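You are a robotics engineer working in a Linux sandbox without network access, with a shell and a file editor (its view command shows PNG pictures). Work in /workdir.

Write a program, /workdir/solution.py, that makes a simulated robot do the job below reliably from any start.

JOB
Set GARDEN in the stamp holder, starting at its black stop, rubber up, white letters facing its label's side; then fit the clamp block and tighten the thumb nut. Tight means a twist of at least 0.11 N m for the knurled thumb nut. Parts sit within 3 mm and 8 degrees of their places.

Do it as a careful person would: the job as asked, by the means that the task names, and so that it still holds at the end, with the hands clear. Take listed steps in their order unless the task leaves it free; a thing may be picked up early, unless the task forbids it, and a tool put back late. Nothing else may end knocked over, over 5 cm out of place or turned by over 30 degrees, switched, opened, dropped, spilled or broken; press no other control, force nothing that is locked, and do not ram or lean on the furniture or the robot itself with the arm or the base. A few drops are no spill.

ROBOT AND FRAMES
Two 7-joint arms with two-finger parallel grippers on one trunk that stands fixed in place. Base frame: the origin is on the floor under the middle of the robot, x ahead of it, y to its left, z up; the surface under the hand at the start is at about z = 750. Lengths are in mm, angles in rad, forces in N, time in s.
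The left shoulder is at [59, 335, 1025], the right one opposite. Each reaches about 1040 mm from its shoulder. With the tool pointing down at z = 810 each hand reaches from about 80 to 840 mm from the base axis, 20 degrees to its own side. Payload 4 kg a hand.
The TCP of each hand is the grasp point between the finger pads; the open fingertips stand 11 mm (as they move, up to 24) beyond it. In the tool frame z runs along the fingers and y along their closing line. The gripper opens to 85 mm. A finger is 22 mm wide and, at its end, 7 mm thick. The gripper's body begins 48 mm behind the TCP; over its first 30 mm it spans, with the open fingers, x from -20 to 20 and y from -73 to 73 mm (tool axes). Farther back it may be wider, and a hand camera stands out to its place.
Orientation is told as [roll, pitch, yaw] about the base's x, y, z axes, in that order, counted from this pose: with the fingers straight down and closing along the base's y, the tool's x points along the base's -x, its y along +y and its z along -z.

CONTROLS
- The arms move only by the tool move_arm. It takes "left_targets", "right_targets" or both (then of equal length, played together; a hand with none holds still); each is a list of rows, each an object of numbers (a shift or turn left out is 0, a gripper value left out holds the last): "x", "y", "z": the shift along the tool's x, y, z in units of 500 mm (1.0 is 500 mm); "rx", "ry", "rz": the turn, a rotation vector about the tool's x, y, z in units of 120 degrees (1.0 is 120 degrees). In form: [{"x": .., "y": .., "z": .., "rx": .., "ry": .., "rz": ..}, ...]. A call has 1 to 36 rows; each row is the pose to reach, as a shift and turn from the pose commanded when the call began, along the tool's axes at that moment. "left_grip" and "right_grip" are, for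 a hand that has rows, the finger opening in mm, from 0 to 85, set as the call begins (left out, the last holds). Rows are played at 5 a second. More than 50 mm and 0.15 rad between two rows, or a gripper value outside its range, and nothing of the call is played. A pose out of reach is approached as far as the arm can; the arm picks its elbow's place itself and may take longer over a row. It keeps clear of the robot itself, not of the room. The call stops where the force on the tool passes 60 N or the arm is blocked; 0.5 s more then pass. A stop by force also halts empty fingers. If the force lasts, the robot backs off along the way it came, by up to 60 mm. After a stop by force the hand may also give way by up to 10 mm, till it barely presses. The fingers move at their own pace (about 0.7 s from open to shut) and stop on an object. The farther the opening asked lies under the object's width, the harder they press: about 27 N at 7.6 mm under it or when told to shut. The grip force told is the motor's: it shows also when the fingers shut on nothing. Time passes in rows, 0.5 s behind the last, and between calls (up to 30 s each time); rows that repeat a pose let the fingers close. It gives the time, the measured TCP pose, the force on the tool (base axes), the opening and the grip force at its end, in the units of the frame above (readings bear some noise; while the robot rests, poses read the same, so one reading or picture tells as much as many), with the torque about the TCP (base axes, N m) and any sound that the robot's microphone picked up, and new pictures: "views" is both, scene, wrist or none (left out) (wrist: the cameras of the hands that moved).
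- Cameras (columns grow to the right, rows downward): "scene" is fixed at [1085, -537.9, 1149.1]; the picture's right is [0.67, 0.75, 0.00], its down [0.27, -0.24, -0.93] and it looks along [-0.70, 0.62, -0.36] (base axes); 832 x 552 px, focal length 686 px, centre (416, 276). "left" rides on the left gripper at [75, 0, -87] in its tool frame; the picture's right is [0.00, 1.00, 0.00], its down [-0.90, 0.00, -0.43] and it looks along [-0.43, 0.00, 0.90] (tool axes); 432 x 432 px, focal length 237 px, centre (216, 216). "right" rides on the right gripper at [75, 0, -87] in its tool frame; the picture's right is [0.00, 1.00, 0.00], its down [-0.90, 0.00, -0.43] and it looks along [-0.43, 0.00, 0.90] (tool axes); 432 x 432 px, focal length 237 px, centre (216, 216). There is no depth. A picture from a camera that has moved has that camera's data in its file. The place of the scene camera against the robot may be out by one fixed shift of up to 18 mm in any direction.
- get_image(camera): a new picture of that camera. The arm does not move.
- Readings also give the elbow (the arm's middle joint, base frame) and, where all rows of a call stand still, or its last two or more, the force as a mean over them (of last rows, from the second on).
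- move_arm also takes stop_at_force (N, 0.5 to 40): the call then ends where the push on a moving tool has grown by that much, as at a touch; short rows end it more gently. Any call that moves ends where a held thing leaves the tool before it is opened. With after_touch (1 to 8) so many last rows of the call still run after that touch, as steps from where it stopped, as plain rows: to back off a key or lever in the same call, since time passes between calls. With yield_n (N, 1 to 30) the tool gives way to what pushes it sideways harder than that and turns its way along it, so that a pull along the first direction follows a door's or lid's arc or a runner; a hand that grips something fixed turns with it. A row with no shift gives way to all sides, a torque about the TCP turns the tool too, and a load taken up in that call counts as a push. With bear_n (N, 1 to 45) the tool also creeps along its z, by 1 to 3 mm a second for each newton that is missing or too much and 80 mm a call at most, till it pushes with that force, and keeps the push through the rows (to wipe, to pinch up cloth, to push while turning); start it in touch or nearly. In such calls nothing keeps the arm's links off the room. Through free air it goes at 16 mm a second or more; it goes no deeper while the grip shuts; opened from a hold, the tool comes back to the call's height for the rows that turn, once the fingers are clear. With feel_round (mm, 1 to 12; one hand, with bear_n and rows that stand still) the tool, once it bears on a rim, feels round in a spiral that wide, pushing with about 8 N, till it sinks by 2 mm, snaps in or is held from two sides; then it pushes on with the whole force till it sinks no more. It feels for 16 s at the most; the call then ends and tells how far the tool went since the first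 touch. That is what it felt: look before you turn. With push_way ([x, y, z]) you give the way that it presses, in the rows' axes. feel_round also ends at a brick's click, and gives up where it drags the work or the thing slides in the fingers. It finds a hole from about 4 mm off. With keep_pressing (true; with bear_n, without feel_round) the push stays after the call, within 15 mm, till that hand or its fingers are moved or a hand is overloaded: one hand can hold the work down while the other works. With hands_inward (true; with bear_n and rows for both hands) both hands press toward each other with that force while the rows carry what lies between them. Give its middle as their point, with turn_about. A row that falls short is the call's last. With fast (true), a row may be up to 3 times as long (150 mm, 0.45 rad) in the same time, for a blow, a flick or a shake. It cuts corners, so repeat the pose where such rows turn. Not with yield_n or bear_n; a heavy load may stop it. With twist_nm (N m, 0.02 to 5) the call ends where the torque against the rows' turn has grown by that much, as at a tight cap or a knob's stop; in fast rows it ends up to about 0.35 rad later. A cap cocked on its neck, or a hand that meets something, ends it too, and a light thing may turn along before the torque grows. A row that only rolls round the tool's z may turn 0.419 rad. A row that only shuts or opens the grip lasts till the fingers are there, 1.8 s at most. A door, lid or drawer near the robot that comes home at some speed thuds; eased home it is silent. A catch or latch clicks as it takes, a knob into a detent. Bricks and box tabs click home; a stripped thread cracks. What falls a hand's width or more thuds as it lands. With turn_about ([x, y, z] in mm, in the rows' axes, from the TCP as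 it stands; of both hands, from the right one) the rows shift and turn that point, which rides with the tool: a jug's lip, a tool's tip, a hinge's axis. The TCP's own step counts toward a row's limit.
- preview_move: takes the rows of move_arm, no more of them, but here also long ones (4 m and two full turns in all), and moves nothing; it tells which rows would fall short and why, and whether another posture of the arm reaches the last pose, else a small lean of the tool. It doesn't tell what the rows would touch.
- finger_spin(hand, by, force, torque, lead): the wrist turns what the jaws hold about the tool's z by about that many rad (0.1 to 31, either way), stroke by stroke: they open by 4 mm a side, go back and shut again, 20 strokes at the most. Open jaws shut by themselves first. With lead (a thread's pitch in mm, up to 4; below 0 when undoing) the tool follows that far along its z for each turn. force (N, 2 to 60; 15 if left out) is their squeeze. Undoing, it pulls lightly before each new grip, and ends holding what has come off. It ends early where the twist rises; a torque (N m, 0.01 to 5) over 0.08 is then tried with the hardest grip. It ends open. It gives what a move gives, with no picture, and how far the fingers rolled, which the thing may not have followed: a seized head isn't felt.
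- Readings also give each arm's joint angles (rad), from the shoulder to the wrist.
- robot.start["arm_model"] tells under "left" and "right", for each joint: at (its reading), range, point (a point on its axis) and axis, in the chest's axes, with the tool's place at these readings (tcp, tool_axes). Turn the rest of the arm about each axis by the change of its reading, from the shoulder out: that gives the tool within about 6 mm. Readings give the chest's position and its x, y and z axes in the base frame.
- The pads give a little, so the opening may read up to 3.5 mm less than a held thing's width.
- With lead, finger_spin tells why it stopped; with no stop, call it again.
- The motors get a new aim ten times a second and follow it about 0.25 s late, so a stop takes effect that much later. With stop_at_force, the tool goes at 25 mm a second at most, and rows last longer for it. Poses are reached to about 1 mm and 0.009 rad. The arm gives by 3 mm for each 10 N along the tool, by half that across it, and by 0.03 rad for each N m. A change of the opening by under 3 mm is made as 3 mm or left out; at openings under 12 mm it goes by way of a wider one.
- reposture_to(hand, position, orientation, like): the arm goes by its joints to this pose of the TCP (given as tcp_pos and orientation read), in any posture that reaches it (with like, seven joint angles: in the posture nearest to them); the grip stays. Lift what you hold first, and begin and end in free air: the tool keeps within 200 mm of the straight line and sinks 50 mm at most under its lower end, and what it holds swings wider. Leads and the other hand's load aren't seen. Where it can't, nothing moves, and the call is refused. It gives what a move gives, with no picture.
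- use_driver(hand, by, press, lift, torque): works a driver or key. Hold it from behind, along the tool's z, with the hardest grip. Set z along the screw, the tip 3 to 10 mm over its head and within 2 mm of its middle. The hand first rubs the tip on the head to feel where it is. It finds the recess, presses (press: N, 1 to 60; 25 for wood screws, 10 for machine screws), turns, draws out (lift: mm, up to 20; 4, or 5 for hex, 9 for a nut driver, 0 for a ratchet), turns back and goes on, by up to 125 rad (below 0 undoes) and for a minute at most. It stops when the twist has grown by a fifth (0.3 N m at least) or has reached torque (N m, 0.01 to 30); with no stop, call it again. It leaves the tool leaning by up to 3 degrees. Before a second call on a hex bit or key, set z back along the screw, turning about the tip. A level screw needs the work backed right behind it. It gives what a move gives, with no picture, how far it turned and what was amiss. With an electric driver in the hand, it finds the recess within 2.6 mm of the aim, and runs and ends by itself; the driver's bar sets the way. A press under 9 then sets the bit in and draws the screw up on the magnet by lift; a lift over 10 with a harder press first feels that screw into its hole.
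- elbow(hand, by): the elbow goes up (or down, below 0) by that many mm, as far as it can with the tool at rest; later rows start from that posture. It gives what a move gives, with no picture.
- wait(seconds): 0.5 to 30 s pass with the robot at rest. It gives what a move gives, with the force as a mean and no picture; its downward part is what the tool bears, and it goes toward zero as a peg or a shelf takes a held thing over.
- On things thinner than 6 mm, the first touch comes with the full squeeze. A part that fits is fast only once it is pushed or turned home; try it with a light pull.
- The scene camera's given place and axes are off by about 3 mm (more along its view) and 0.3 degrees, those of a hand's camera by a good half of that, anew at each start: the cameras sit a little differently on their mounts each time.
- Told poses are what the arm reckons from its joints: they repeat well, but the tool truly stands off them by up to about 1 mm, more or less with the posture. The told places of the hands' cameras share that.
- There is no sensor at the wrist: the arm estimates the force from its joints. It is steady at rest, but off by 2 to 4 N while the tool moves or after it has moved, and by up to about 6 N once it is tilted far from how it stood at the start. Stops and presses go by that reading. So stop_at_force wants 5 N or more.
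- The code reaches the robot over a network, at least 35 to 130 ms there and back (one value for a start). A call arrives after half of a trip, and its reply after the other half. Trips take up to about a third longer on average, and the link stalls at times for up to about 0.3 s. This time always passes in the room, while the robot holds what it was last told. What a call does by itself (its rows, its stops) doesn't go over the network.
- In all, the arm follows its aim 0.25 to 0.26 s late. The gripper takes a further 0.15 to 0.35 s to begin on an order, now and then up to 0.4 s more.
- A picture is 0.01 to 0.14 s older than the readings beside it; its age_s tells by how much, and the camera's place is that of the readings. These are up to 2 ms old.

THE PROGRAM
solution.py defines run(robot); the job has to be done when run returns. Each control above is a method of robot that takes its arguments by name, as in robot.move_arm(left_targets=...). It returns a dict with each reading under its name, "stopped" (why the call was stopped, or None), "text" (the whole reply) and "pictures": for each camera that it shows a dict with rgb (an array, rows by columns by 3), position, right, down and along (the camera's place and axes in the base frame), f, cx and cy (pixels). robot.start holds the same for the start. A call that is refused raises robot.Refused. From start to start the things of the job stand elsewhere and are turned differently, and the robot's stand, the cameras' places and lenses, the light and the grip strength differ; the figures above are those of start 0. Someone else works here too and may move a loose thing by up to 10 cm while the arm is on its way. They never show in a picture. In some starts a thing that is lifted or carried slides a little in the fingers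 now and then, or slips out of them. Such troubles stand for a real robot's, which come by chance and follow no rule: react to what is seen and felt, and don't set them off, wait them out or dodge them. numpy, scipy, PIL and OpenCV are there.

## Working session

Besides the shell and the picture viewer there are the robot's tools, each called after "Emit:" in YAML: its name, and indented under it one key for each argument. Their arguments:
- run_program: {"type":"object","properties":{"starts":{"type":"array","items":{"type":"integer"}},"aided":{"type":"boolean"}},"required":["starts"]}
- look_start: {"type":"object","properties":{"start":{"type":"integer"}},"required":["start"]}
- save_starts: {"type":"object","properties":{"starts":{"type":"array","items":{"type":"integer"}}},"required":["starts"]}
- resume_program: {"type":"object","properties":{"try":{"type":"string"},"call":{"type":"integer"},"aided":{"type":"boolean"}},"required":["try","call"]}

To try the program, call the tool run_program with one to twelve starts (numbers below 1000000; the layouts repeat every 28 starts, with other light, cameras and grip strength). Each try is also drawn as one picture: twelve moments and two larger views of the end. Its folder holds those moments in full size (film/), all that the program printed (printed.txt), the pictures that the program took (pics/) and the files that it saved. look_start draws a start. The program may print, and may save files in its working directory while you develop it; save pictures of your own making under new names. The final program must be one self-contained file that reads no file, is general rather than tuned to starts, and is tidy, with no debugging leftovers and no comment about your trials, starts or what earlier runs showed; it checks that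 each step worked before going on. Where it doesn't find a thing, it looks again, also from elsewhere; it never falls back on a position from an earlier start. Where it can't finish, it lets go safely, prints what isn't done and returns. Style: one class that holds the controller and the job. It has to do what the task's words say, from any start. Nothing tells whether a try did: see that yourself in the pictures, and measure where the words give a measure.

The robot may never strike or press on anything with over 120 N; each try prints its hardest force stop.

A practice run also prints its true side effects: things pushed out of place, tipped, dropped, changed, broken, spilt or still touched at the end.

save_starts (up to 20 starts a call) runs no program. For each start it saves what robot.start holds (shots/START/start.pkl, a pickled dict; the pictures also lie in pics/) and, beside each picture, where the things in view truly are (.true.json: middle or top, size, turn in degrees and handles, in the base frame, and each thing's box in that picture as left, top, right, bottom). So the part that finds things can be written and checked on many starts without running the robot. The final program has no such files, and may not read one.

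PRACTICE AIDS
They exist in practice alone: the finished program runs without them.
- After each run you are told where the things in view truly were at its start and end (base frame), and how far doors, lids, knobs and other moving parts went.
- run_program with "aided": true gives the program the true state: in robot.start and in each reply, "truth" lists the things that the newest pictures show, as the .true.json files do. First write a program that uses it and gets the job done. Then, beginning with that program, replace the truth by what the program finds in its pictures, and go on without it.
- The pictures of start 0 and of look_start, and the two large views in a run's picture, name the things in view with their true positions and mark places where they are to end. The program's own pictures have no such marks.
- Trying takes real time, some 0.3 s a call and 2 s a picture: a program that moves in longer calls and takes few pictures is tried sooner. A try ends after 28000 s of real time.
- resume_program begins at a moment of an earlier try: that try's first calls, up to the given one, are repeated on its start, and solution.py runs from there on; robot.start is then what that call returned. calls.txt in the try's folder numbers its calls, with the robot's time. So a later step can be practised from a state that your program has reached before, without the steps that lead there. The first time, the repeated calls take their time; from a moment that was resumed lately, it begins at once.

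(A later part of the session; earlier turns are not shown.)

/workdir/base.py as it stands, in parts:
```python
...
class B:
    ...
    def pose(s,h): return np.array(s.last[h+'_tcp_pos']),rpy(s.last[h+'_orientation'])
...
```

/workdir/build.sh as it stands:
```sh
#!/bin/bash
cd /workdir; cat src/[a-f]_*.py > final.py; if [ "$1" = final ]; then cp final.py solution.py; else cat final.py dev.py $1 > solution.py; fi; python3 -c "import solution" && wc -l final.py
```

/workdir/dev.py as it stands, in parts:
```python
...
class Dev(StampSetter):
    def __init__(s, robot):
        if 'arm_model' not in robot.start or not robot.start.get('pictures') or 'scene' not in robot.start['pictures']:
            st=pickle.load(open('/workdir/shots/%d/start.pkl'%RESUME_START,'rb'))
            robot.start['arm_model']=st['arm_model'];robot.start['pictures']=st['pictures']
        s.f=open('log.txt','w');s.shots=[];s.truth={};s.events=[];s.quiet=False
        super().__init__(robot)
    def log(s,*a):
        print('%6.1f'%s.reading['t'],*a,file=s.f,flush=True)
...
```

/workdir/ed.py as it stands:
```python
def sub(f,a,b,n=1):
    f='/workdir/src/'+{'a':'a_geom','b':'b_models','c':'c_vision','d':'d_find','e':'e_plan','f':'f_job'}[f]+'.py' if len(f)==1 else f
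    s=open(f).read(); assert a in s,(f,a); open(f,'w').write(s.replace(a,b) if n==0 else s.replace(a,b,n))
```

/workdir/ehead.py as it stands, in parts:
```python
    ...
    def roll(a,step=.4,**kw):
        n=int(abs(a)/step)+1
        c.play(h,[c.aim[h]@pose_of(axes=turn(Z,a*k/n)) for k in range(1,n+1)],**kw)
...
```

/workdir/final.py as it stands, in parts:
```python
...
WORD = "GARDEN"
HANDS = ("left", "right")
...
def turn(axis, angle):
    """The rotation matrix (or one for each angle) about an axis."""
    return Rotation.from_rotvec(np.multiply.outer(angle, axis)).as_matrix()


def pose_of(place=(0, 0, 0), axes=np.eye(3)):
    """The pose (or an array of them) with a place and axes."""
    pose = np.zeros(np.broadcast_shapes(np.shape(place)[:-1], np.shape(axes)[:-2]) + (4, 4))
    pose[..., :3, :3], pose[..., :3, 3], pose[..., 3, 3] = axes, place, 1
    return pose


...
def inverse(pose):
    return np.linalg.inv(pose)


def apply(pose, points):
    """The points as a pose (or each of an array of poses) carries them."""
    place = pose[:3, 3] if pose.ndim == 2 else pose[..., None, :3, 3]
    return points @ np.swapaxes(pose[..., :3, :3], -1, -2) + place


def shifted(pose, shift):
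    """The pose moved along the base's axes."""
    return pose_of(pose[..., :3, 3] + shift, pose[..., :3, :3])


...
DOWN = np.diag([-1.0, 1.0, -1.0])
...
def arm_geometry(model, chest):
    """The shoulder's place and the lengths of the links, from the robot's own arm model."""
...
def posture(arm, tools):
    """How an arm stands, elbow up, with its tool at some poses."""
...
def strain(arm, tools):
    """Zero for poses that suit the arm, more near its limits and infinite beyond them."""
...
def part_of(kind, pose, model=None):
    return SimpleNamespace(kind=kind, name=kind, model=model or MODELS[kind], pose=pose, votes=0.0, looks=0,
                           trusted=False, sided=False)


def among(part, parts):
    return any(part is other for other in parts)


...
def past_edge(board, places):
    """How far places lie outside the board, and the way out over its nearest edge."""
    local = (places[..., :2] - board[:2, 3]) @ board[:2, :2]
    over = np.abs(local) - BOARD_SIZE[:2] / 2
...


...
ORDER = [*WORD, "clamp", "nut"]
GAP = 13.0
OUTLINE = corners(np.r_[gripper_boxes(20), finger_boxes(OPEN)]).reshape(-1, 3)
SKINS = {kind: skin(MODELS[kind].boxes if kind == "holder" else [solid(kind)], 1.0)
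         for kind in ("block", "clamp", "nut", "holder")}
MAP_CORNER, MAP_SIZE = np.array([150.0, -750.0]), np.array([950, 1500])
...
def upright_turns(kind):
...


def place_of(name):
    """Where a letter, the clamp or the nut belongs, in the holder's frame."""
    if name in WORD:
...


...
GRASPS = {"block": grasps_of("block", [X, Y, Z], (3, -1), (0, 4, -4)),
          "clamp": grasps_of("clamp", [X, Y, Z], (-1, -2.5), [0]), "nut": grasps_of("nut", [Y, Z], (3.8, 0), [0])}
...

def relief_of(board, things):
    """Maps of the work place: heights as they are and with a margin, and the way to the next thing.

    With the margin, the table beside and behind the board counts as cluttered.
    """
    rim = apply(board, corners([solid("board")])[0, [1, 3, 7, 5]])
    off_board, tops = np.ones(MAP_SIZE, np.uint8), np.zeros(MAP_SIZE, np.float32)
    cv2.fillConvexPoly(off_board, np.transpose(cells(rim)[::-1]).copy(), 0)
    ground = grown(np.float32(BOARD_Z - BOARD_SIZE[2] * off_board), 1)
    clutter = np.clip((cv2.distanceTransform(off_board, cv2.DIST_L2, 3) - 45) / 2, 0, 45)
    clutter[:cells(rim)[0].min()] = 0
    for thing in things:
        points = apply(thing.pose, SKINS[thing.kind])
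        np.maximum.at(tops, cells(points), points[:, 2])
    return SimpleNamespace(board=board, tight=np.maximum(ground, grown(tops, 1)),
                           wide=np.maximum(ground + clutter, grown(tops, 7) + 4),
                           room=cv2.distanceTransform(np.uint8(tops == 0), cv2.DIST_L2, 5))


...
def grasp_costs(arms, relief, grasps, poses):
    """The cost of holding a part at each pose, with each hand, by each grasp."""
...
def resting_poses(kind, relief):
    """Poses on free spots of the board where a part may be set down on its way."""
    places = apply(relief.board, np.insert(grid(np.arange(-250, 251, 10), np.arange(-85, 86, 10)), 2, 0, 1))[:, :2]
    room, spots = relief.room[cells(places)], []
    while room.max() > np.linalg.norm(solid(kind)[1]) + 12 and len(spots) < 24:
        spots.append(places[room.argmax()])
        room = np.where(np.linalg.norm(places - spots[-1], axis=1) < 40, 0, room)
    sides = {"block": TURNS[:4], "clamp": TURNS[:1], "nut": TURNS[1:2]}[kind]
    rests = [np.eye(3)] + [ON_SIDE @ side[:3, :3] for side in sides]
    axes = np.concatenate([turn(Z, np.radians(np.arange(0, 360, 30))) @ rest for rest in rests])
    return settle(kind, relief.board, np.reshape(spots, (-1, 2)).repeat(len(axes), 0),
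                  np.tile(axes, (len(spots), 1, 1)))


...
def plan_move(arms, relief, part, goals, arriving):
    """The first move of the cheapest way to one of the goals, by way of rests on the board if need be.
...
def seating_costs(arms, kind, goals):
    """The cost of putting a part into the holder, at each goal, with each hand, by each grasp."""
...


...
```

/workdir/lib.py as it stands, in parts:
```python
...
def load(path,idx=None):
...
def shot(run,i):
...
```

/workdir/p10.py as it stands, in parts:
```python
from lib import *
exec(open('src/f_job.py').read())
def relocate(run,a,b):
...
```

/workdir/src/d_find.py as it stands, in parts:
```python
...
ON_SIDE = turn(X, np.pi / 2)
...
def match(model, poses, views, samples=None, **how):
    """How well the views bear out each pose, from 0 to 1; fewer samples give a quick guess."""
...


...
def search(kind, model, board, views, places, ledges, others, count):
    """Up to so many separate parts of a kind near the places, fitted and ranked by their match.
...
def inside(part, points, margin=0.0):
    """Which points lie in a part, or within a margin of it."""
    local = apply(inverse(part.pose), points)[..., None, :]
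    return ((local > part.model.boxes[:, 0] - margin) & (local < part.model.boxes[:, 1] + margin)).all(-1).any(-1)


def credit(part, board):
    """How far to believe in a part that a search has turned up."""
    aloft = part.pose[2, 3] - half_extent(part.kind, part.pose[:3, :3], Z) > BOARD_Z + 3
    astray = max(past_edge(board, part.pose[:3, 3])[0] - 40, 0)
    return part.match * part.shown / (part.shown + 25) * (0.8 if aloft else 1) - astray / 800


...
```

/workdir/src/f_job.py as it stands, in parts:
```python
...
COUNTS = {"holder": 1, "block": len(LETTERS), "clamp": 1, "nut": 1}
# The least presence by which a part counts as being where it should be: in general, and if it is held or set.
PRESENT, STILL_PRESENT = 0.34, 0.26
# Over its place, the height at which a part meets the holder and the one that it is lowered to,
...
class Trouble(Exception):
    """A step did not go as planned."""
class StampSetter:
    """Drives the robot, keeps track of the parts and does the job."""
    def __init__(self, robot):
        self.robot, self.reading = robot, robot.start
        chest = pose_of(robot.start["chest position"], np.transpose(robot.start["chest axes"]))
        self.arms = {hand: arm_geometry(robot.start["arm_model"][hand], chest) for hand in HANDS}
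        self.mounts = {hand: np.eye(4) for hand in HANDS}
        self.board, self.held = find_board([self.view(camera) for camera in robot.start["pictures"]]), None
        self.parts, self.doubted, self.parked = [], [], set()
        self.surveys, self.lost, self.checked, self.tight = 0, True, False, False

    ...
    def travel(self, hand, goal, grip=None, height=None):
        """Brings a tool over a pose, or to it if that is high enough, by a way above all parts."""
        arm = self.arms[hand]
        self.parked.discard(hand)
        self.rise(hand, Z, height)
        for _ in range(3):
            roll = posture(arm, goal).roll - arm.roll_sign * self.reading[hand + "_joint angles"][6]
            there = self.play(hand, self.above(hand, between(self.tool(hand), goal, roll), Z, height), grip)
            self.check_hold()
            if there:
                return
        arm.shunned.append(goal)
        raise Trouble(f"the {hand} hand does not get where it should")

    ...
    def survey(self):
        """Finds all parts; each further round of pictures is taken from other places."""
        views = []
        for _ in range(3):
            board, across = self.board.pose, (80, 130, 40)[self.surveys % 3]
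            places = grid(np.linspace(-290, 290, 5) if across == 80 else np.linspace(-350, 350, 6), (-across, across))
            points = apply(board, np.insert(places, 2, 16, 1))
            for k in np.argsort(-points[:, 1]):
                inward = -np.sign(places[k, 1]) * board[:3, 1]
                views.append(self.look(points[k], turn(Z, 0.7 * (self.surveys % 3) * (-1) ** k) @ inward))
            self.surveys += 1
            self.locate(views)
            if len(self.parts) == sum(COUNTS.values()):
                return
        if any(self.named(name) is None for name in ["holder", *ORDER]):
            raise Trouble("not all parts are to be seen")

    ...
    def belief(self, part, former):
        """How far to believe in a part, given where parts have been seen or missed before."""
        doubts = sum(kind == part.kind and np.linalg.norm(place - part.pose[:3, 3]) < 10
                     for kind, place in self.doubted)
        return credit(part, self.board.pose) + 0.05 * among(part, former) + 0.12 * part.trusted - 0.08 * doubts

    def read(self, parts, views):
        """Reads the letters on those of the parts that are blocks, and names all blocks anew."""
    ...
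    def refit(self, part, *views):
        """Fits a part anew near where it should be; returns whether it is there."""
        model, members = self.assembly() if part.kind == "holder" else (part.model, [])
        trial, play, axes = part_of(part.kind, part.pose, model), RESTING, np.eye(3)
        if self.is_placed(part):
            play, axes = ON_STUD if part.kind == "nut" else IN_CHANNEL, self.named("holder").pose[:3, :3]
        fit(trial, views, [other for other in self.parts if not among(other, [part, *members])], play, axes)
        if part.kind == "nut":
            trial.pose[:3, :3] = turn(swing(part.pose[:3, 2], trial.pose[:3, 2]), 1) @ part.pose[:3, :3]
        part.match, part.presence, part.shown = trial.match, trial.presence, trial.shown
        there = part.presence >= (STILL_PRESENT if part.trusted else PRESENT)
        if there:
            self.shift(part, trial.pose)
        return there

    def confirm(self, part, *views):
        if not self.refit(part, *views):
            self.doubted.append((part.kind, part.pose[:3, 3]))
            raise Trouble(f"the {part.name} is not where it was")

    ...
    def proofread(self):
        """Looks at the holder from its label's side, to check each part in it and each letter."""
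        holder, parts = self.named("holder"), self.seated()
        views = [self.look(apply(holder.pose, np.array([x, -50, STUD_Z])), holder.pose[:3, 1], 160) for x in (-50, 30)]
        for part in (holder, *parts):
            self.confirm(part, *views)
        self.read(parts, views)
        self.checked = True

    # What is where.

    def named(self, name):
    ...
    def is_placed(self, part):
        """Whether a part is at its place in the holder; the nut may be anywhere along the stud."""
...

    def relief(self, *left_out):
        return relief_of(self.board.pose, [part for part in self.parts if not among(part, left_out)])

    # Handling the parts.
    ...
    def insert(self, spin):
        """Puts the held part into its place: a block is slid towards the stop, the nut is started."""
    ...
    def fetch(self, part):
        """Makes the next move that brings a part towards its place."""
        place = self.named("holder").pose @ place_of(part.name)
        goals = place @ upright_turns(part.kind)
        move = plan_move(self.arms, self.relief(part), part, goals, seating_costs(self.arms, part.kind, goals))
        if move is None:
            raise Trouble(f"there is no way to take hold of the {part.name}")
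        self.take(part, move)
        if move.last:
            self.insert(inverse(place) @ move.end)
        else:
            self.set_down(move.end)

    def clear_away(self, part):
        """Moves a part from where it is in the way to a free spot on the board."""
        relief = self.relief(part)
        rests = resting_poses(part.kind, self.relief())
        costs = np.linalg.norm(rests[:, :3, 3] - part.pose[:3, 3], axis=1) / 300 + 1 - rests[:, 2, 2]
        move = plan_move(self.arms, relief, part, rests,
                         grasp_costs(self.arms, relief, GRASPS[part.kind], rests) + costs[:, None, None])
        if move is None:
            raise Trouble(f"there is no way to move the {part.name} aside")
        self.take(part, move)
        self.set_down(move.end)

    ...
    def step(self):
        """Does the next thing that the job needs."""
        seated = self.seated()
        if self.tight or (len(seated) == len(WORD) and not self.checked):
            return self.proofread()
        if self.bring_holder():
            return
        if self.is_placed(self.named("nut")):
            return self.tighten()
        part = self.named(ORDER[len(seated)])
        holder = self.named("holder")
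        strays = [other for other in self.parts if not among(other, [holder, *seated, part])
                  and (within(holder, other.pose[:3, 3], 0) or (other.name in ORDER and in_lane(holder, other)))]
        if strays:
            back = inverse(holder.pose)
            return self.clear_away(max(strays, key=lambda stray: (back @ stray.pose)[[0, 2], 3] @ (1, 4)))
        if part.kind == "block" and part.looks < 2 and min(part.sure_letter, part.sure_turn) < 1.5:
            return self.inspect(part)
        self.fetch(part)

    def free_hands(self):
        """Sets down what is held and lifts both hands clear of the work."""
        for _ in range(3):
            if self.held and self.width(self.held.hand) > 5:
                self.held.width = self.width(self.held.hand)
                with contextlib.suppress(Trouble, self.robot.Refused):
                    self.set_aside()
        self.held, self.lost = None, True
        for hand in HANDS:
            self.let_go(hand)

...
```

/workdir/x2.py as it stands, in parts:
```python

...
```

View /workdir/v/a.png

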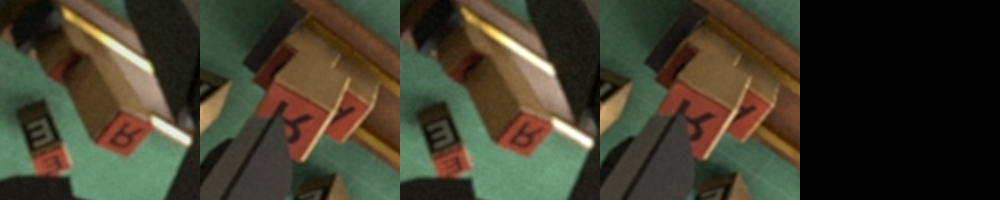

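Emit:
run_program:
  starts: [40,46,58,60]
  aided: true

```text
start 40: the program ran to its end; ended at 1544 s after 555 calls; force stops 0; side effects: none; picture: runs/026_start40/film.png
truly, at the start (base frame, mm): stamp holder middle [649.0, -128.0, 779.0], turned -88.0 degrees; letter g block middle [576.0, -184.0, 775.0], turned -157.0 degrees; letter a block middle [715.0, -128.0, 775.0], turned 156.0 degrees; letter r block middle [528.0, 55.0, 775.0], turned 144.0 degrees; letter d block middle [473.0, -277.0, 766.0], turned -56.0 degrees; letter e block middle [589.0, -97.0, 775.0], turned 150.0 degrees; letter n block middle [596.0, -22.0, 775.0], turned 106.0 degrees; clamp block middle [639.0, 73.0, 767.0], turned -178.0 degrees; knurled thumb nut middle [608.0, -358.0, 765.0], turned -73.0 degrees; letter s block middle [580.0, 102.0, 775.0], turned -84.0 degrees; letter o block middle [596.0, -303.0, 775.0], turned -84.0 degrees; letter t block middle [664.0, -370.0, 775.0], turned -81.0 degrees; green craft board middle [599.0, -133.0, 754.0], turned -88.0 degrees
truly, at the end (base frame, mm): stamp holder middle [650.0, -126.0, 779.0], turned -88.0 degrees; letter g block middle [647.0, -46.0, 789.0], turned -88.0 degrees; letter a block middle [648.0, -66.0, 789.0], turned -88.0 degrees; letter r block middle [831.0, -72.0, 760.0], turned -179.0 degrees; letter d block middle [556.0, -174.0, 775.0], turned 90.0 degrees; letter e block middle [589.0, -97.0, 775.0], turned 150.0 degrees; letter n block middle [596.0, -22.0, 775.0], turned 106.0 degrees; clamp block middle [639.0, 73.0, 767.0], turned -178.0 degrees; knurled thumb nut middle [608.0, -358.0, 765.0], turned -73.0 degrees; letter o block middle [596.0, -303.0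, 775.0], turned -84.0 degrees; letter t block middle [664.0, -370.0, 775.0], turned -81.0 degrees
truly, parts that move: bead page marker turns from -100 (shut) to 100 (open) degrees: 0.4 at the start, 0.4 to 0.4 on the way, 0.4 at the end; bead page marker turns from -100 (shut) to 100 (open) degrees: 0.4 at the start, 0.4 to 0.4 on the way, 0.4 at the end; bead page marker turns from -100 (shut) to 100 (open) degrees: 0.4 at the start, 0.4 to 0.4 on the way, 0.4 at the end; squared page turns from 0 (shut) to 180 (open) degrees: 180 at the start, 180 to 180 on the way, 180 at the end; journal front cover turns from 0 (shut) to 180 (open) degrees: 180 at the start, 180 to 180 on the way, 180 at the end; checked page turns from 0 (shut) to 180 (open) degrees: -0 at the start, -0 to -0 on the way, -0 at the end
Looking again: the R is not in the fingers.
Looking again: the R is not in the fingers.
Looking again: the D is not in the fingers.
Looking again: the R is not in the fingers.
Looking again: there is no way to take hold of the R.
Looking again: there is no way to take hold of the R.
Looking again: the R is not where it was.
Looking again: there is no way to take hold of the R.
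Looking again: there is no way to take hold of the R.
Looking again: the R is not where it was.
Looking again: there is no way to take hold of the R.
Looking again: there is no way to take hold of the R.
Looking again: there is no way to take hold of the R.
Looking again: there is no way to take hold of the R.
Not done: the R is not in its place; the D is not in its place; the E is not in its place; the N is not in its place; the clamp is not in its place; the nut is not in its place; the nut is not tight; the work is not checked.
Gr Ar Rr v ! ?R Rr v ! Dr v ! Dr Rr v ! ?R ?R ! ! ?R ! ?R ?R ! ! ?R ! ?R ?R ! ! ?R ?R ! !

start 46: the program ran to its end; ended at 1556 s after 563 calls; force stops 0; side effects: none; picture: runs/026_start46/film.png
truly, at the start (base frame, mm): stamp holder middle [625.0, 85.0, 779.0], turned 88.0 degrees; letter g block middle [482.0, -146.0, 775.0], turned 25.0 degrees; letter a block middle [600.0, -42.0, 775.0], turned -99.0 degrees; letter r block middle [704.0, 27.0, 775.0], turned 9.0 degrees; letter d block middle [489.0, -198.0, 775.0], turned 109.0 degrees; letter e block middle [556.0, 297.0, 775.0], turned -89.0 degrees; letter n block middle [545.0, 140.0, 775.0], turned -50.0 degrees; clamp block middle [504.0, 261.0, 767.0], turned -180.0 degrees; knurled thumb nut middle [558.0, 0.0, 765.0], turned 28.0 degrees; letter s block middle [593.0, 292.0, 775.0], turned -87.0 degrees; letter o block middle [587.0, -113.0, 775.0], turned -87.0 degrees; letter t block middle [652.0, -183.0, 775.0], turned -84.0 degrees; green craft board middle [600.0, 57.0, 754.0], turned -91.0 degrees; pen cap middle [749.0, 340.0, 756.0], turned -88.0 degrees; black journal pen middle [747.0, 394.0, 755.0], turned -88.0 degrees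; double-sided tape roll middle [788.0, -338.0, 754.0], turned 177.0 degrees
truly, at the end (base frame, mm): stamp holder middle [626.0, 82.0, 779.0], turned 87.0 degrees; letter g block middle [622.0, 2.0, 789.0], turned 87.0 degrees; letter a block middle [623.0, 22.0, 789.0], turned 87.0 degrees; letter r block middle [623.0, 42.0, 789.0], turned 87.0 degrees; letter d block middle [625.0, 62.0, 789.0], turned 87.0 degrees; letter e block middle [626.0, 82.0, 789.0], turned 87.0 degrees; letter n block middle [627.0, 102.0, 789.0], turned 87.0 degrees; clamp block middle [628.0, 146.0, 781.0], turned 87.0 degrees; knurled thumb nut middle [629.0, 146.0, 796.0], turned 150.0 degrees; letter s block middle [592.0, 292.0, 775.0], turned -87.0 degrees
truly, parts that move: bead page marker turns from -100 (shut) to 100 (open) degrees: 0.4 at the start, 0.4 to 0.4 on the way, 0.4 at the end; bead page marker turns from -100 (shut) to 100 (open) degrees: 0.4 at the start, 0.4 to 0.4 on the way, 0.4 at the end; bead page marker turns from -100 (shut) to 100 (open) degrees: 0.4 at the start, 0.4 to 0.4 on the way, 0.4 at the end; squared page turns from 0 (shut) to 180 (open) degrees: 180 at the start, 180 to 180 on the way, 180 at the end; journal front cover turns from 0 (shut) to 180 (open) degrees: 180 at the start, 180 to 180 on the way, 180 at the end
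Looking again: the N is not in the fingers.
Looking again: the N is not in the fingers.
Looking again: the N is not in the fingers.
Looking again: the N is not in the fingers.
Looking again: the N is not in the fingers.
Looking again: the N is not in the fingers.
Looking again: the N has shifted in the fingers.
GARDEN is set and clamped, and the nut is tight.
Gl Al Rl Rl Dl El El Nl v ! Nl v ! ?N Nl v ! Nr Nr Nl v ! ?N ?N Nr ?N Nl v ! ?N Nl v ! Nl Nl Nl ! Nl cll nul hor

start 58: the program ran to its end; ended at 1589 s after 509 calls; force stops 0; side effects: none; picture: runs/026_start58/film.png
truly, at the start (base frame, mm): stamp holder middle [624.0, 99.0, 779.0], turned -175.0 degrees; letter g block middle [486.0, -111.0, 775.0], turned 111.0 degrees; letter a block middle [566.0, 239.0, 775.0], turned 88.0 degrees; letter r block middle [533.0, 394.0, 775.0], turned -54.0 degrees; letter d block middle [539.0, -135.0, 775.0], turned 68.0 degrees; letter e block middle [695.0, 193.0, 775.0], turned 99.0 degrees; letter n block middle [664.0, 237.0, 775.0], turned 61.0 degrees; clamp block middle [516.0, 203.0, 767.0], turned -109.0 degrees; knurled thumb nut middle [494.0, 13.0, 765.0], turned -64.0 degrees; letter o block middle [580.0, -34.0, 775.0], turned -86.0 degrees; letter t block middle [645.0, -104.0, 775.0], turned -83.0 degrees; letter s block middle [581.0, 371.0, 775.0], turned -86.0 degrees; green craft board middle [590.0, 136.0, 754.0], turned -90.0 degrees; wide script tape roll middle [825.0, -151.0, 770.0], turned -121.0 degrees; double-sided tape roll middle [788.0, -238.0, 754.0], turned 177.0 degrees; small kraft tape roll middle [860.0, -124.0, 756.0], turned -168.0 degrees
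truly, at the end (base frame, mm): stamp holder middle [604.0, 103.0, 779.0], turned -115.0 degrees; letter g block middle [638.0, 175.0, 789.0], turned -115.0 degrees; letter a block middle [629.0, 157.0, 789.0], turned -115.0 degrees; letter r block middle [621.0, 139.0, 789.0], turned -115.0 degrees; letter d block middle [612.0, 121.0, 789.0], turned -115.0 degrees; letter e block middle [604.0, 103.0, 789.0], turned -115.0 degrees; letter n block middle [595.0, 85.0, 789.0], turned -115.0 degrees; clamp block middle [576.0, 45.0, 781.0], turned 66.0 degrees; knurled thumb nut middle [576.0, 45.0, 796.0], turned -65.0 degrees; letter s block middle [581.0, 371.0, 775.0], turned -86.0 degrees
truly, parts that move: bead page marker turns from -100 (shut) to 100 (open) degrees: 0.4 at the start, 0.4 to 0.4 on the way, 0.4 at the end; bead page marker turns from -100 (shut) to 100 (open) degrees: 0.4 at the start, 0.4 to 0.4 on the way, 0.4 at the end; bead page marker turns from -100 (shut) to 100 (open) degrees: 0.4 at the start, 0.4 to 0.4 on the way, 0.4 at the end; checked page turns from 0 (shut) to 180 (open) degrees: -0 at the start, -0 to -0 on the way, -0 at the end; squared page turns from 0 (shut) to 180 (open) degrees: 180 at the start, 180 to 180 on the way, 180 at the end
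Looking again: the clamp is not in the fingers.
Looking again: the clamp is not where it was.
Looking again: the clamp is not where it was.
Looking again: the fingers did not get the clamp.
Looking again: the clamp is not where it was.
Looking again: the nut is not in the fingers.
Looking again: the nut is not in the fingers.
GARDEN is set and clamped, and the nut is tight.
hol Gl Al Rl Dl El Nl cll v ! cll ! cll ! cll ! cll ! nul v ! nul v ! hol

start 60: the program ran to its end; ended at 1430 s after 472 calls; force stops 0; side effects: none; picture: runs/026_start60/film.png
truly, at the start (base frame, mm): stamp holder middle [665.0, -108.0, 779.0], turned 92.0 degrees; letter g block middle [707.0, -299.0, 775.0], turned -164.0 degrees; letter a block middle [633.0, 223.0, 775.0], turned -179.0 degrees; letter r block middle [715.0, 43.0, 775.0], turned 27.0 degrees; letter d block middle [524.0, -242.0, 775.0], turned -54.0 degrees; letter e block middle [690.0, 219.0, 775.0], turned -98.0 degrees; letter n block middle [590.0, -72.0, 775.0], turned 16.0 degrees; clamp block middle [625.0, 53.0, 767.0], turned -148.0 degrees; knurled thumb nut middle [495.0, -48.0, 765.0], turned 112.0 degrees; letter s block middle [590.0, 195.0, 775.0], turned -86.0 degrees; green craft board middle [600.0, -40.0, 754.0], turned -90.0 degrees; pen cap middle [749.0, 290.0, 756.0], turned -88.0 degrees; letter o block middle [590.0, -210.0, 775.0], turned -86.0 degrees; black journal pen middle [747.0, 344.0, 755.0], turned -88.0 degrees; curl of backing paper middle [816.0, 12.0, 753.0], its own corners [[845.0, 22.0, 750.0], [797.0, -15.0, 750.0], [797.0, -15.0, 756.0], [845.0, 22.0, 756.0]], 77% lying open; letter t block middle [655.0, -280.0, 775.0], turned -83.0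 degrees
truly, at the end (base frame, mm): stamp holder middle [653.0, -94.0, 779.0], turned 107.0 degrees; letter g block middle [676.0, -170.0, 789.0], turned 107.0 degrees; letter a block middle [670.0, -151.0, 789.0], turned 107.0 degrees; letter r block middle [735.0, -141.0, 766.0], turned 98.0 degrees; letter d block middle [524.0, -242.0, 775.0], turned -54.0 degrees; letter e block middle [690.0, 219.0, 775.0], turned -98.0 degrees; letter n block middle [590.0, -72.0, 775.0], turned 16.0 degrees; clamp block middle [625.0, 53.0, 767.0], turned -148.0 degrees; knurled thumb nut middle [495.0, -48.0, 765.0], turned 112.0 degrees
truly, parts that move: bead page marker turns from -100 (shut) to 100 (open) degrees: 0.4 at the start, 0.4 to 0.4 on the way, 0.4 at the end; bead page marker turns from -100 (shut) to 100 (open) degrees: 0.4 at the start, 0.4 to 0.4 on the way, 0.4 at the end; bead page marker turns from -100 (shut) to 100 (open) degrees: 0.4 at the start, 0.4 to 0.4 on the way, 0.4 at the end
Looking again: the A is not where it was.
Looking again: the R is not in the fingers.
Looking again: there is no way to take hold of the R.
Looking again: there is no way to take hold of the R.
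Looking again: there is no way to take hold of the R.
Looking again: there is no way to take hold of the R.
Looking again: there is no way to take hold of the R.
Looking again: there is no way to take hold of the R.
Looking again: there is no way to take hold of the R.
Looking again: there is no way to take hold of the R.
Looking again: there is no way to take hold of the R.
Looking again: there is no way to take hold of the R.
Looking again: there is no way to take hold of the R.
Looking again: there is no way to take hold of the R.
Not done: the R is not in its place; the D is not in its place; the E is not in its place; the N is not in its place; the clamp is not in its place; the nut is not in its place; the nut is not tight; the work is not checked.
hor ?G Gr Al Ar ! Ar Rl Rr v ! ?R ?R ! ! ?R ?R ! ! ! ! ! ! ! ! ! !
```

```bash
cd /workdir; ./lg 026_start60 0 9999 'TAKE|TROUBLE|DROP|INSPECT| R \[|->|locate' | cut -c1-150 | sed -n 8,32p; echo; ./lg 026_start40 500 9999 'TAKE|TROUBLE|DROP| R \[|locate' | cut -c1-150 | head -20
```

```text
 177.0 TAKE A right lean 0 0 w 20.0 to [ 670. -151. 789.] last True cost 0.0
 186.3 TROUBLE the A is not where it was 
 246.1 locate 31s shots..31 [[-0.199, -2.471, 0.048, -0.002, 0.003, -0.001], [0.817, -0.139, -0.653, -0.002, 0.0, -0.001]]
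 246.1 R [715.3 43.2 775.6] up [-0. -0. 1.] m0.60 n93 c0.48 sure 5.2 6.0 TRUTH d=[0.3 0.2 0.6] yaw 25.9/27.0 tilt 0
 246.1 TAKE A right lean 0 0 w 20.0 to [ 671. -151. 789.] last True cost 0.9
 301.8 TAKE R left lean 15 15 w 20.0 to [ 605. -160. 776.] last False cost 2.0
 330.6 TAKE R right lean 0 0 w 20.0 to [ 664. -131. 789.] last True cost 0.7
 351.6 DROP R [-73. -7. 54.]
 354.6 TROUBLE the R is not in the fingers 
 399.9 locate 33s shots..49 [[-0.199, -2.471, 0.048, -0.002, 0.003, -0.001], [0.817, -0.139, -0.653, -0.002, 0.0, -0.001]]
 399.9 R [ 737.7 -142.3 762.6] up [ 0.01 -0.02 -1. ] m0.60 n122 c0.50 sure 2.6 0.7 TRUTH d=[ 2.7 -1.3 -3.4] yaw 100.3/98.0 tilt 180
 399.9 INSPECT R 2.6 0.7
 439.6 -> R 2.9 1.3
 439.6 INSPECT R 2.9 1.3
 452.1 -> R 2.7 0.9
 452.1 TROUBLE there is no way to take hold of the R 
 521.5 locate 24s shots..63 [[-0.199, -2.471, 0.048, -0.002, 0.003, -0.001], [0.817, -0.139, -0.653, -0.002, 0.0, -0.001]]
 521.5 R [ 735.5 -141.4 766.5] up [ 0. -0. -1.] m0.54 n121 c0.45 sure 3.1 1.7 TRUTH d=[ 0.5 -0.4 0.5] yaw 98.6/98.0 tilt 180
 521.5 TROUBLE there is no way to take hold of the R 
 613.1 locate 33s shots..75 [[-0.199, -2.471, 0.048, -0.002, 0.003, -0.001], [0.817, -0.139, -0.653, -0.002, 0.0, -0.001]]
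 613.1 R [ 735.5 -141.2 766.4] up [ 0. -0. -1.] m0.53 n140 c0.45 sure 2.5 1.0 TRUTH d=[ 0.5 -0.2 0.4] yaw 98.2/98.0 tilt 180
 613.1 INSPECT R 2.5 1.0
 653.0 -> R 2.5 1.4
 653.0 INSPECT R 2.5 1.4
 664.9 -> R 2.6 1.7

 503.6 DROP R [-86. 14. 54.]
 507.0 TROUBLE the R is not in the fingers 
 566.2 locate 30s shots..73 [[1.662, 0.116, -1.764, -0.004, -0.004, 0.0], [0.229, 0.573, -2.308, 0.001, -0.003, 0.003]]
 566.2 R [831.7 -73.1 760. ] up [-0. 1. 0.] m0.55 n95 c0.34 sure 0.7 0.0 TRUTH d=[ 0.7 -1.1 0. ] yaw -165.9/-179.0 tilt 90
 620.8 TROUBLE there is no way to take hold of the R 
 667.1 locate 31s shots..89 [[1.662, 0.116, -1.764, -0.004, -0.004, 0.0], [0.229, 0.573, -2.308, 0.001, -0.003, 0.003]]
 667.1 R [832.6 -73.7 759.9] up [-1. -0. 0.] m0.56 n46 c0.26 sure 1.9 0.0 TRUTH d=[ 1.6 -1.7 -0.1] yaw 54.2/-179.0 tilt 90
 667.1 TROUBLE there is no way to take hold of the R 
 758.5 locate 20s shots..99 [[1.662, 0.116, -1.764, -0.004, -0.004, 0.0], [0.229, 0.573, -2.308, 0.001, -0.003, 0.003]]
 758.5 R [ 443.6 -462.9 767.4] up [ 0.09 0.19 -0.98] m0.36 n66 c0.25 sure 1.3 0.0 TRUTH d=[-387.4 -390.9 7.4] yaw -88.1/-179.0 tilt 90
 789.4 TROUBLE the R is not where it was 
 848.9 locate 31s shots..113 [[1.662, 0.116, -1.764, -0.004, -0.004, 0.0], [0.229, 0.573, -2.308, 0.001, -0.003, 0.003]]
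 848.9 R [831.6 -73. 760. ] up [-0. 1. 0.] m0.54 n96 c0.33 sure 0.8 0.0 TRUTH d=[ 0.6 -1. 0. ] yaw -165.3/-179.0 tilt 90
 903.5 TROUBLE there is no way to take hold of the R 
 954.5 locate 32s shots..129 [[1.662, 0.116, -1.764, -0.004, -0.004, 0.0], [0.229, 0.573, -2.308, 0.001, -0.003, 0.003]]
 954.5 R [832.3 -73.8 759.9] up [-1. -0. 0.] m0.54 n34 c0.22 sure 2.1 0.0 TRUTH d=[ 1.3 -1.8 -0.1] yaw 57.5/-179.0 tilt 90
 954.5 TROUBLE there is no way to take hold of the R 
1047.2 locate 22s shots..139 [[1.662, 0.116, -1.764, -0.004, -0.004, 0.0], [0.229, 0.573, -2.308, 0.001, -0.003, 0.003]]
1047.2 R [ 443.2 -192.5 766.9] up [-0.09 0.14 -0.99] m0.29 n80 c0.22 sure 1.4 0.0 TRUTH d=[-387.8 -120.5 6.9] yaw -90.2/-179.0 tilt 90
1079.6 TROUBLE the R is not where it was 
```

```bash
cd /workdir; ./lg 026_start58 400 1200 'TAKE|TROUBLE|DROP|clamp|locate' | cut -c1-150 | sed 's/\[\[.*//' | sed -n 1,40p; ./lg 026_start60 176 187; ./lg 026_start60 246 246.2 ' A \[| G \[|holder \['
```

```text
 468.0 locate 66s shots..63 
 468.0 clamp [752.2 457. 760. ] up [-0.18 0.98 0.09] m0.29 n188 c0.25 TRUTH d=[176.2 412. -21. ] yaw 83.1/66.0 tilt 0
 468.0 TAKE clamp left lean 7 15 w 17.0 to [546. 217. 769.] last False cost 6.3
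 505.0 refit clamp shot 64 m0.28 n41 moved [0. 0. 0.] -0.000 TRUTH d=[176.2 412. -21. ] yaw 83.1/66.0 tilt 0
 505.0 TROUBLE the clamp is not where it was 
 571.4 locate 28s shots..74 
 571.4 clamp [742.1 521.5 762.6] up [-0.13 0.97 0.18] m0.39 n77 c0.22 TRUTH d=[166.1 476.5 -18.4] yaw 90.6/66.0 tilt 0
 571.4 TAKE clamp left lean 13 0 w 17.0 to [586. 277. 769.] last False cost 6.5
 610.3 refit clamp shot 75 m0.23 n41 moved [ 0. 0. -0.] -0.000 TRUTH d=[166.1 476.5 -18.4] yaw 90.6/66.0 tilt 0
 610.3 TROUBLE the clamp is not where it was 
 678.3 locate 37s shots..87 
 750.0 locate 69s shots..99 
 750.0 clamp [751.7 528.6 753.7] up [-0.07 1. 0.07] m0.42 n115 c0.26 TRUTH d=[175.7 483.6 -27.3] yaw 92.0/66.0 tilt 0
 750.0 TAKE clamp left lean 12 15 w 17.0 to [546. 267. 769.] last False cost 6.9
 788.3 refit clamp shot 100 m0.35 n41 moved [-3.5 -0.2 -0.6] -0.001 TRUTH d=[175.2 480.1 -27.4] yaw 91.2/66.0 tilt 0
 793.4 TROUBLE the fingers did not get the clamp 
 862.0 locate 28s shots..110 
 862.0 clamp [755.4 526.4 757.4] up [-0.19 0.98 0.01] m0.39 n109 c0.24 TRUTH d=[179.4 481.4 -23.6] yaw 87.8/66.0 tilt 0
 862.0 TAKE clamp left lean 24 35 w 17.0 to [546. 267. 769.] last False cost 7.2
 901.1 refit clamp shot 111 m0.25 n41 moved [0. 0. 0.] 0.000 TRUTH d=[179.4 481.4 -23.6] yaw 87.8/66.0 tilt 0
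 901.1 TROUBLE the clamp is not where it was 
 975.0 locate 37s shots..123 
1048.6 locate 69s shots..135 
1048.6 clamp [576.4 45.4 781.2] up [ 0.01 -0.01 1. ] m0.45 n319 c0.34 TRUTH d=[0.4 0.4 0.2] yaw 65.7/66.0 tilt 0
1048.6 TAKE nut left lean 1 0 w 21.5 to [576. 46. 796.] last True cost 0.0
1101.5 DROP nut [89. -1. 46.]
1104.8 TROUBLE the nut is not in the fingers 
1168.0 locate 28s shots..147 
1168.0 clamp [577. 45.8 781.2] up [ 0.01 -0.01 1. ] m0.26 n162 c0.18 TRUTH d=[1. 0.8 0.2] yaw 65.7/66.0 tilt 0
1168.0 TAKE nut left lean 2 0 w 21.5 to [577. 46. 796.] last True cost 0.7
 177.0 TAKE A right lean 0 0 w 20.0 to [ 670. -151. 789.] last True cost 0.0
 186.3 refit A shot 19 m0.00 n39 moved [0. 0. 0.] 0.000 TRUTH d=[-45.9 -42.1 0.5] yaw 150.0/173.0 tilt 0
 186.3 TROUBLE the A is not where it was 
 246.1 holder [653.4 -93.5 778.8] up [0. 0. 1.] m0.53 n610 c0.51 TRUTH d=[ 0.4 0.5 -0.2] yaw 106.6/107.0 tilt 0
 246.1 A [601.4 112.3 775.6] up [-0. 0. 1.] m0.68 n216 c0.61 sure 4.8 5.3 TRUTH d=[0.4 0.3 0.6] yaw 171.1/173.0 tilt 0
 246.1 G [ 676.3 -170. 789.4] up [-0. 0. 1.] m0.50 n105 c0.32 sure 2.1 4.5 TRUTH d=[0.3 0. 0.4] yaw 106.9/106.0 tilt 0
```

```bash
cd /workdir; cat > /tmp/pr.py <<'EOF'
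import re,glob,numpy as np,collections
D=collections.defaultdict(list)
for f in sorted(glob.glob('/workdir/runs/02[1-6]*/log.txt')):
    L=open(f).read().split('\n');loc={}
    for i,l in enumerate(L):
        m=re.match(r'\s*\S+\s+(\w+) \[(.*?)\] up .* m(\S+) n(\d+) c(\S+) .*TRUTH d=\[(.*?)\]',l)
        if m:
            d=np.linalg.norm([float(x) for x in m[6].split()]);k=m[1] if len(m[1])>1 else 'block';z=float(m[2].split()[2])
            if k!='holder': D['credit',k,'false' if d>25 else 'true','aloft' if z>779 else 'low'].append(float(m[5]))
        if re.search(' TAKE | INSPECT ',l):
            n=l.split()[2]
            for l2 in L[i+1:i+8]:
                m=re.search(r'refit %s shot \d+ m(\S+) n(\d+).*TRUTH d=\[(.*?)\]'%n,l2)
                if m:
                    d=np.linalg.norm([float(x) for x in m[3].split()]);D[l.split()[1],n if len(n)>1 else 'block','false' if d>12 else 'true',''].append(float(m[1]));break
for k,v in sorted(D.items()):
    v=np.sort(v);print(*k,len(v),'med %.2f'%np.median(v),v[:7] if k[2]=='true' else v[-8:])
EOF
python3 /tmp/pr.py
```

```text
INSPECT block false  4 med 0.14 [0.06 0.11 0.16 0.61]
INSPECT block true  56 med 0.63 [0.23 0.37 0.45 0.51 0.52 0.52 0.54]
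TAKE block false  6 med 0.01 [0.   0.   0.01 0.01 0.02 0.05]
TAKE block true  230 med 0.67 [0.44 0.49 0.49 0.52 0.52 0.53 0.53]
TAKE clamp false  4 med 0.27 [0.23 0.25 0.28 0.35]
TAKE clamp true  27 med 0.61 [0.47 0.48 0.49 0.51 0.54 0.55 0.56]
TAKE holder true  31 med 0.63 [0.5  0.53 0.55 0.56 0.57 0.59 0.6 ]
TAKE nut false  1 med 0.25 [0.25]
TAKE nut true  30 med 0.63 [0.39 0.47 0.52 0.56 0.59 0.59 0.6 ]
credit block false aloft 4 med 0.20 [0.15 0.2  0.2  0.21]
credit block false low 5 med 0.25 [0.21 0.22 0.25 0.48 0.51]
credit block true aloft 537 med 0.36 [0.12 0.13 0.13 0.14 0.14 0.14 0.14]
credit block true low 922 med 0.55 [0.22 0.25 0.26 0.26 0.31 0.31 0.33]
credit clamp false low 4 med 0.24 [0.22 0.24 0.25 0.26]
credit clamp true aloft 25 med 0.36 [0.18 0.18 0.24 0.25 0.27 0.28 0.31]
credit clamp true low 137 med 0.48 [0.34 0.37 0.38 0.38 0.38 0.38 0.38]
credit nut false aloft 1 med 0.21 [0.21]
credit nut false low 1 med 0.21 [0.21]
credit nut true aloft 3 med 0.45 [0.45 0.45 0.45]
credit nut true low 151 med 0.49 [0.3 0.4 0.4 0.4 0.4 0.4 0.4]
```

```bash
cd /workdir; cat > /tmp/e2.py <<'EOF'
import sys; sys.path.insert(0,'/workdir')
from ed import sub
sub('d','''    """Which points lie in a part, or within a margin of it."""
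    local = apply(inverse(part.pose), points)[..., None, :]
    return ((local > part.model.boxes[:, 0] - margin) & (local < part.model.boxes[:, 1] + margin)).all(-1).any(-1)
''','''    """Which points lie in a part or within a margin of it; the stud, which parts go over, does not count."""
    local, boxes = apply(inverse(part.pose), points)[..., None, :], part.model.boxes[:4]
    return ((local > boxes[:, 0] - margin) & (local < boxes[:, 1] + margin)).all(-1).any(-1)


def astray(part, board):
    """How far a part lies beyond the strip of bare table round the board, among things that may look like it."""
    return max(past_edge(board, part.pose[:3, 3])[0] - 40, 0)
''')
sub('d','''    astray = max(past_edge(board, part.pose[:3, 3])[0] - 40, 0)
    return part.match * part.shown / (part.shown + 25) * (0.8 if aloft else 1) - astray / 800''','''    return part.match * part.shown / (part.shown + 25) * (0.8 if aloft else 1) - astray(part, board) / 800''')
sub('e','''def relief_of(board, things):
    """Maps of the work place: heights as they are and with a margin, and the way to the next thing.

    With the margin, the table beside and behind the board counts as cluttered.
''','''def relief_of(board, things, clutter_height):
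    """Maps of the work place: heights as they are and with a margin, and the way to the next thing.

    With the margin, the table beside and behind the board counts as cluttered up to some height.
''')
sub('e','''- 45) / 2, 0, 45)''','''- 45) / 2, 0, clutter_height)''')
sub('e','''GAP = 13.0
''','''GAP = 13.0
# The heights of clutter to allow for off the board; the lower ones serve where a part has got among it.
CLUTTER = (45, 20, 0)
''')
sub('e','''    rests = [np.eye(3)] + [ON_SIDE @ side[:3, :3] for side in sides]''','''    rests = [np.eye(3), ON_SIDE @ ON_SIDE] + [ON_SIDE @ side[:3, :3] for side in sides]''')
sub('e','''        for _ in range(3):
            left =''','''        for _ in range(4):
            left =''')
sub('f','''    def relief(self, *left_out):
        return relief_of(self.board.pose, [part for part in self.parts if not among(part, left_out)])
''','''    def relief(self, *left_out, clutter=CLUTTER[0]):
        return relief_of(self.board.pose, [part for part in self.parts if not among(part, left_out)], clutter)

    def plan(self, part, goals, costs):
        """The next move of a part towards one of the goals, keeping as clear of the clutter as it can."""
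        for clutter in CLUTTER:
            move = plan_move(self.arms, self.relief(part, clutter=clutter), part, goals, costs)
            if move:
                return move
        raise Trouble(f"there is no way to take hold of the {part.name}")
''')
sub('f','''        move = plan_move(self.arms, self.relief(part), part, goals, seating_costs(self.arms, part.kind, goals))
        if move is None:
            raise Trouble(f"there is no way to take hold of the {part.name}")
''','''        move = self.plan(part, goals, seating_costs(self.arms, part.kind, goals))
''')
sub('f','''        relief = self.relief(part)
        rests = resting_poses(part.kind, self.relief())
        costs = np.linalg.norm(rests[:, :3, 3] - part.pose[:3, 3], axis=1) / 300 + 1 - rests[:, 2, 2]
        move = plan_move(self.arms, relief, part, rests,
                         grasp_costs(self.arms, relief, GRASPS[part.kind], rests) + costs[:, None, None])
        if move is None:
            raise Trouble(f"there is no way to move the {part.name} aside")
''','''        rests = resting_poses(part.kind, self.relief())
        costs = np.linalg.norm(rests[:, :3, 3] - part.pose[:3, 3], axis=1) / 300 + 1 - rests[:, 2, 2]
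        holding = grasp_costs(self.arms, self.relief(part), GRASPS[part.kind], rests)
        move = self.plan(part, rests, holding + costs[:, None, None])
''')
sub('f','''            if len(self.parts) == sum(COUNTS.values()):
                return
''','''            if sum(self.belief(part, ()) > 0.28 for part in self.parts) == sum(COUNTS.values()):
                return
''')
sub('f','''        doubts = sum(kind == part.kind and np.linalg.norm(place - part.pose[:3, 3]) < 10
                     for kind, place in self.doubted)''','''        doubts = sum(kind == part.kind and np.linalg.norm(place - part.pose[:3, 3]) < reach
                     for kind, place, reach in self.doubted)''')
sub('f','''            self.doubted.append((part.kind, part.pose[:3, 3]))''','''            self.doubted.append((part.kind, part.pose[:3, 3], 50 if astray(part, self.board.pose) else 10))''')
sub('f','''        there = part.presence >= (STILL_PRESENT if part.trusted else PRESENT)
''','''        least = STILL_PRESENT if part.trusted else PRESENT_ASTRAY if astray(part, self.board.pose) else PRESENT
        there = part.presence >= least
''')
sub('f','''# The least presence by which a part counts as being where it should be: in general, and if it is held or set.
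PRESENT, STILL_PRESENT = 0.34, 0.26''','''# The least presence by which a part counts as being there: in general, astray, and if it is held or set.
PRESENT, PRESENT_ASTRAY, STILL_PRESENT = 0.34, 0.42, 0.26''')
sub('f','''        self.read(parts, views)
        self.checked = True
''','''        self.read(parts, views)
        for part in parts:
            part.trusted = self.is_placed(part)
        self.checked = True
''')
sub('f','''        if self.tight or (len(seated) == len(WORD) and not self.checked):''','''        if not self.checked and (self.tight or len(seated) >= len(WORD)):''')
sub('f','''        self.held, self.lost = None, True
''','''        self.held, self.lost, self.checked = None, True, False
''')
EOF
python3 /tmp/e2.py; ./build.sh x2.py; grep -h "refit R" runs/026_start40/log.txt | tail -8 | cut -c1-50
cat > p11.py <<'EOF'
from lib import *
exec(open('src/f_job.py').read())
def replan(run,i,name,st):
    s,v,P=shot(run,i);S=StampSetter.__new__(StampSetter);S.held=None
    r=pickle.load(open('shots/%d/start.pkl'%st,'rb'));chest=pose_of(r["chest position"], np.transpose(r["chest axes"]))
    S.arms={h:arm_geometry(r["arm_model"][h],chest) for h in HANDS};S.board=part_of('board',s['board']);S.parts=list(P.values());p=P[name]
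    goals=P['holder'].pose@place_of(name)@upright_turns(p.kind);ln=lambda t:round(np.degrees(np.arccos(np.clip(-t[2,2],-1,1))))
    print(run,p.pose[:3,3],p.pose[2,:3])
    for _ in range(6):
        t=time.process_time();m=S.plan(p,goals,seating_costs(S.arms,p.kind,goals));print('  ',m.hand,ln(m.start@m.grasp),ln(m.end@m.grasp),m.width,m.end[:3,3].round(),m.end[2,:3].round(1),'%.1f %.0fs'%(m.cost,time.process_time()-t));p.pose=m.end
        if m.last: break
replan('026_start60',66,'R',4);replan('026_start40',76,'R',12)
EOF
export OMP_NUM_THREADS=1; python3 p11.py & python3 p10.py 026_start58,42,51 026_start58,65,74; wait
```

```text
1670 final.py
 789.4   refit R shot 101 m0.06 n98 moved [0. 0. 0
 892.3   refit R shot 115 m0.54 n112 moved [ 1.1 -
 903.5   refit R shot 117 m0.55 n95 moved [ 0.1 -0
1079.6   refit R shot 141 m0.11 n98 moved [0. 0. 0
1181.2   refit R shot 155 m0.54 n112 moved [ 0.7 -
1192.4   refit R shot 157 m0.56 n95 moved [ 0.1  0
1452.1   refit R shot 193 m0.55 n112 moved [ 0.8 -
1463.3   refit R shot 195 m0.56 n95 moved [ 0.1  0
026_start60 [ 735.54 -141.44  766.48] [ 0. -0. -1.]
   right 15 15 20.0 [ 565. -140.  776.] [ 0.  0. -1.] 8.4 5s
   left 55 35 20.0 [535.  20. 769.] [-1. -0.  0.] 6.1 5s
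   left 35 55 20.0 [ 535. -100.  776.] [0. 0. 1.] 3.0 5s
   right 0 0 20.0 [ 665. -133.  789.] [0. 0. 1.] 0.0 0s
026_start40 [830.55 -72.32 759.96] [-1. -0.  0.]
026_start58 42 51 27s 12 ho O T R A G D E S N cl nu
026_start58 65 74 26s 12 ho O S G D R A E T N cl nuTraceback (most recent call last):
  File "/workdir/p11.py", line 12, in <module>
    replan('026_start60',66,'R',4);replan('026_start40',76,'R',12)
                                   ~~~~~~^^^^^^^^^^^^^^^^^^^^^^^^^
  File "/workdir/p11.py", line 10, in replan
    t=time.process_time();m=S.plan(p,goals,seating_costs(S.arms,p.kind,goals));print('  ',m.hand,ln(m.start@m.grasp),ln(m.end@m.grasp),m.width,m.end[:3,3].round(),m.end[2,:3].round(1),'%.1f %.0fs'%(m.cost,time.process_time()-t));p.pose=m.end
                            ~~~~~~^^^^^^^^^^^^^^^^^^^^^^^^^^^^^^^^^^^^^^^^^^^^
  File "<string>", line 294, in plan
Trouble: there is no way to take hold of the R
```

```bash
cd /workdir; export OMP_NUM_THREADS=1; cat > /tmp/p.py <<'EOF'
import sys; sys.path.insert(0,'/workdir')
from lib import *
s,v,P=shot('026_start40',76);r=pickle.load(open('shots/12/start.pkl','rb'));chest=pose_of(r["chest position"], np.transpose(r["chest axes"]))
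arms={h:arm_geometry(r["arm_model"][h],chest) for h in HANDS};p=P['R'];print(p.pose[:3,:3],vars(arms['right']))
G=GRASPS['block'];T=p.pose@G.poses;ok=(T[:,2,2]<-.5)&(abs(T[:,2,1])<.5);at=posture(arms['right'],T)
for k in np.argsort(-at.spare*ok+1e3*~ok)[:6]: print(T[k,:3,2],G.widths[k],'spare %.0f bend %.2f swivel %.2f roll %.2f'%(at.spare[k],at.bend[k],at.swivel[k],at.roll[k]),strain(arms['right'],T[k]),strain(arms['right'],shifted(T[k],50*Z)))
for x in (700,740,780,800,820,840):
    print(x,[int(posture(arms['right'],pose_of((x,-72,782),turn(Y,-np.radians(l))@DOWN)).spare) for l in (0,15,35,45,55)])
EOF
python3 /tmp/p.py
```

```text
[[ 0.   -0.97 -0.25]
 [ 0.   -0.25  0.97]
 [-1.   -0.    0.  ]] {'shoulder': array([  60. , -330.1, 1024.8]), 'upper': np.float64(420.77017479854726), 'fore': np.float64(314.45662657988305), 'hand': np.float64(309.50006462034867), 'shunned': [], 'roll_sign': np.float64(-1.0)}
[ 0.79  0.2  -0.57] 33.0 spare 187 bend 0.40 swivel 2.92 roll -0.14 inf inf
[ 0.79  0.2  -0.57] 33.0 spare 187 bend 0.40 swivel 2.92 roll 3.00 inf inf
[ 0.56  0.14 -0.82] 33.0 spare 114 bend 0.31 swivel 0.17 roll 0.24 inf inf
[ 0.56  0.14 -0.82] 33.0 spare 114 bend 0.31 swivel 0.17 roll -2.90 inf inf
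[ 0.25  0.07 -0.97] 33.0 spare 7 bend 1.22 swivel 0.02 roll -3.06 inf inf
[ 0.25  0.07 -0.97] 33.0 spare 7 bend 1.22 swivel 0.02 roll 0.09 inf inf
700 [41, 116, 205, 240, 265]
740 [4, 79, 170, 206, 232]
780 [-32, 42, 134, 171, 198]
800 [-51, 24, 116, 153, 180]
820 [-70, 5, 98, 135, 163]
840 [-89, -12, 79, 117, 145]
```

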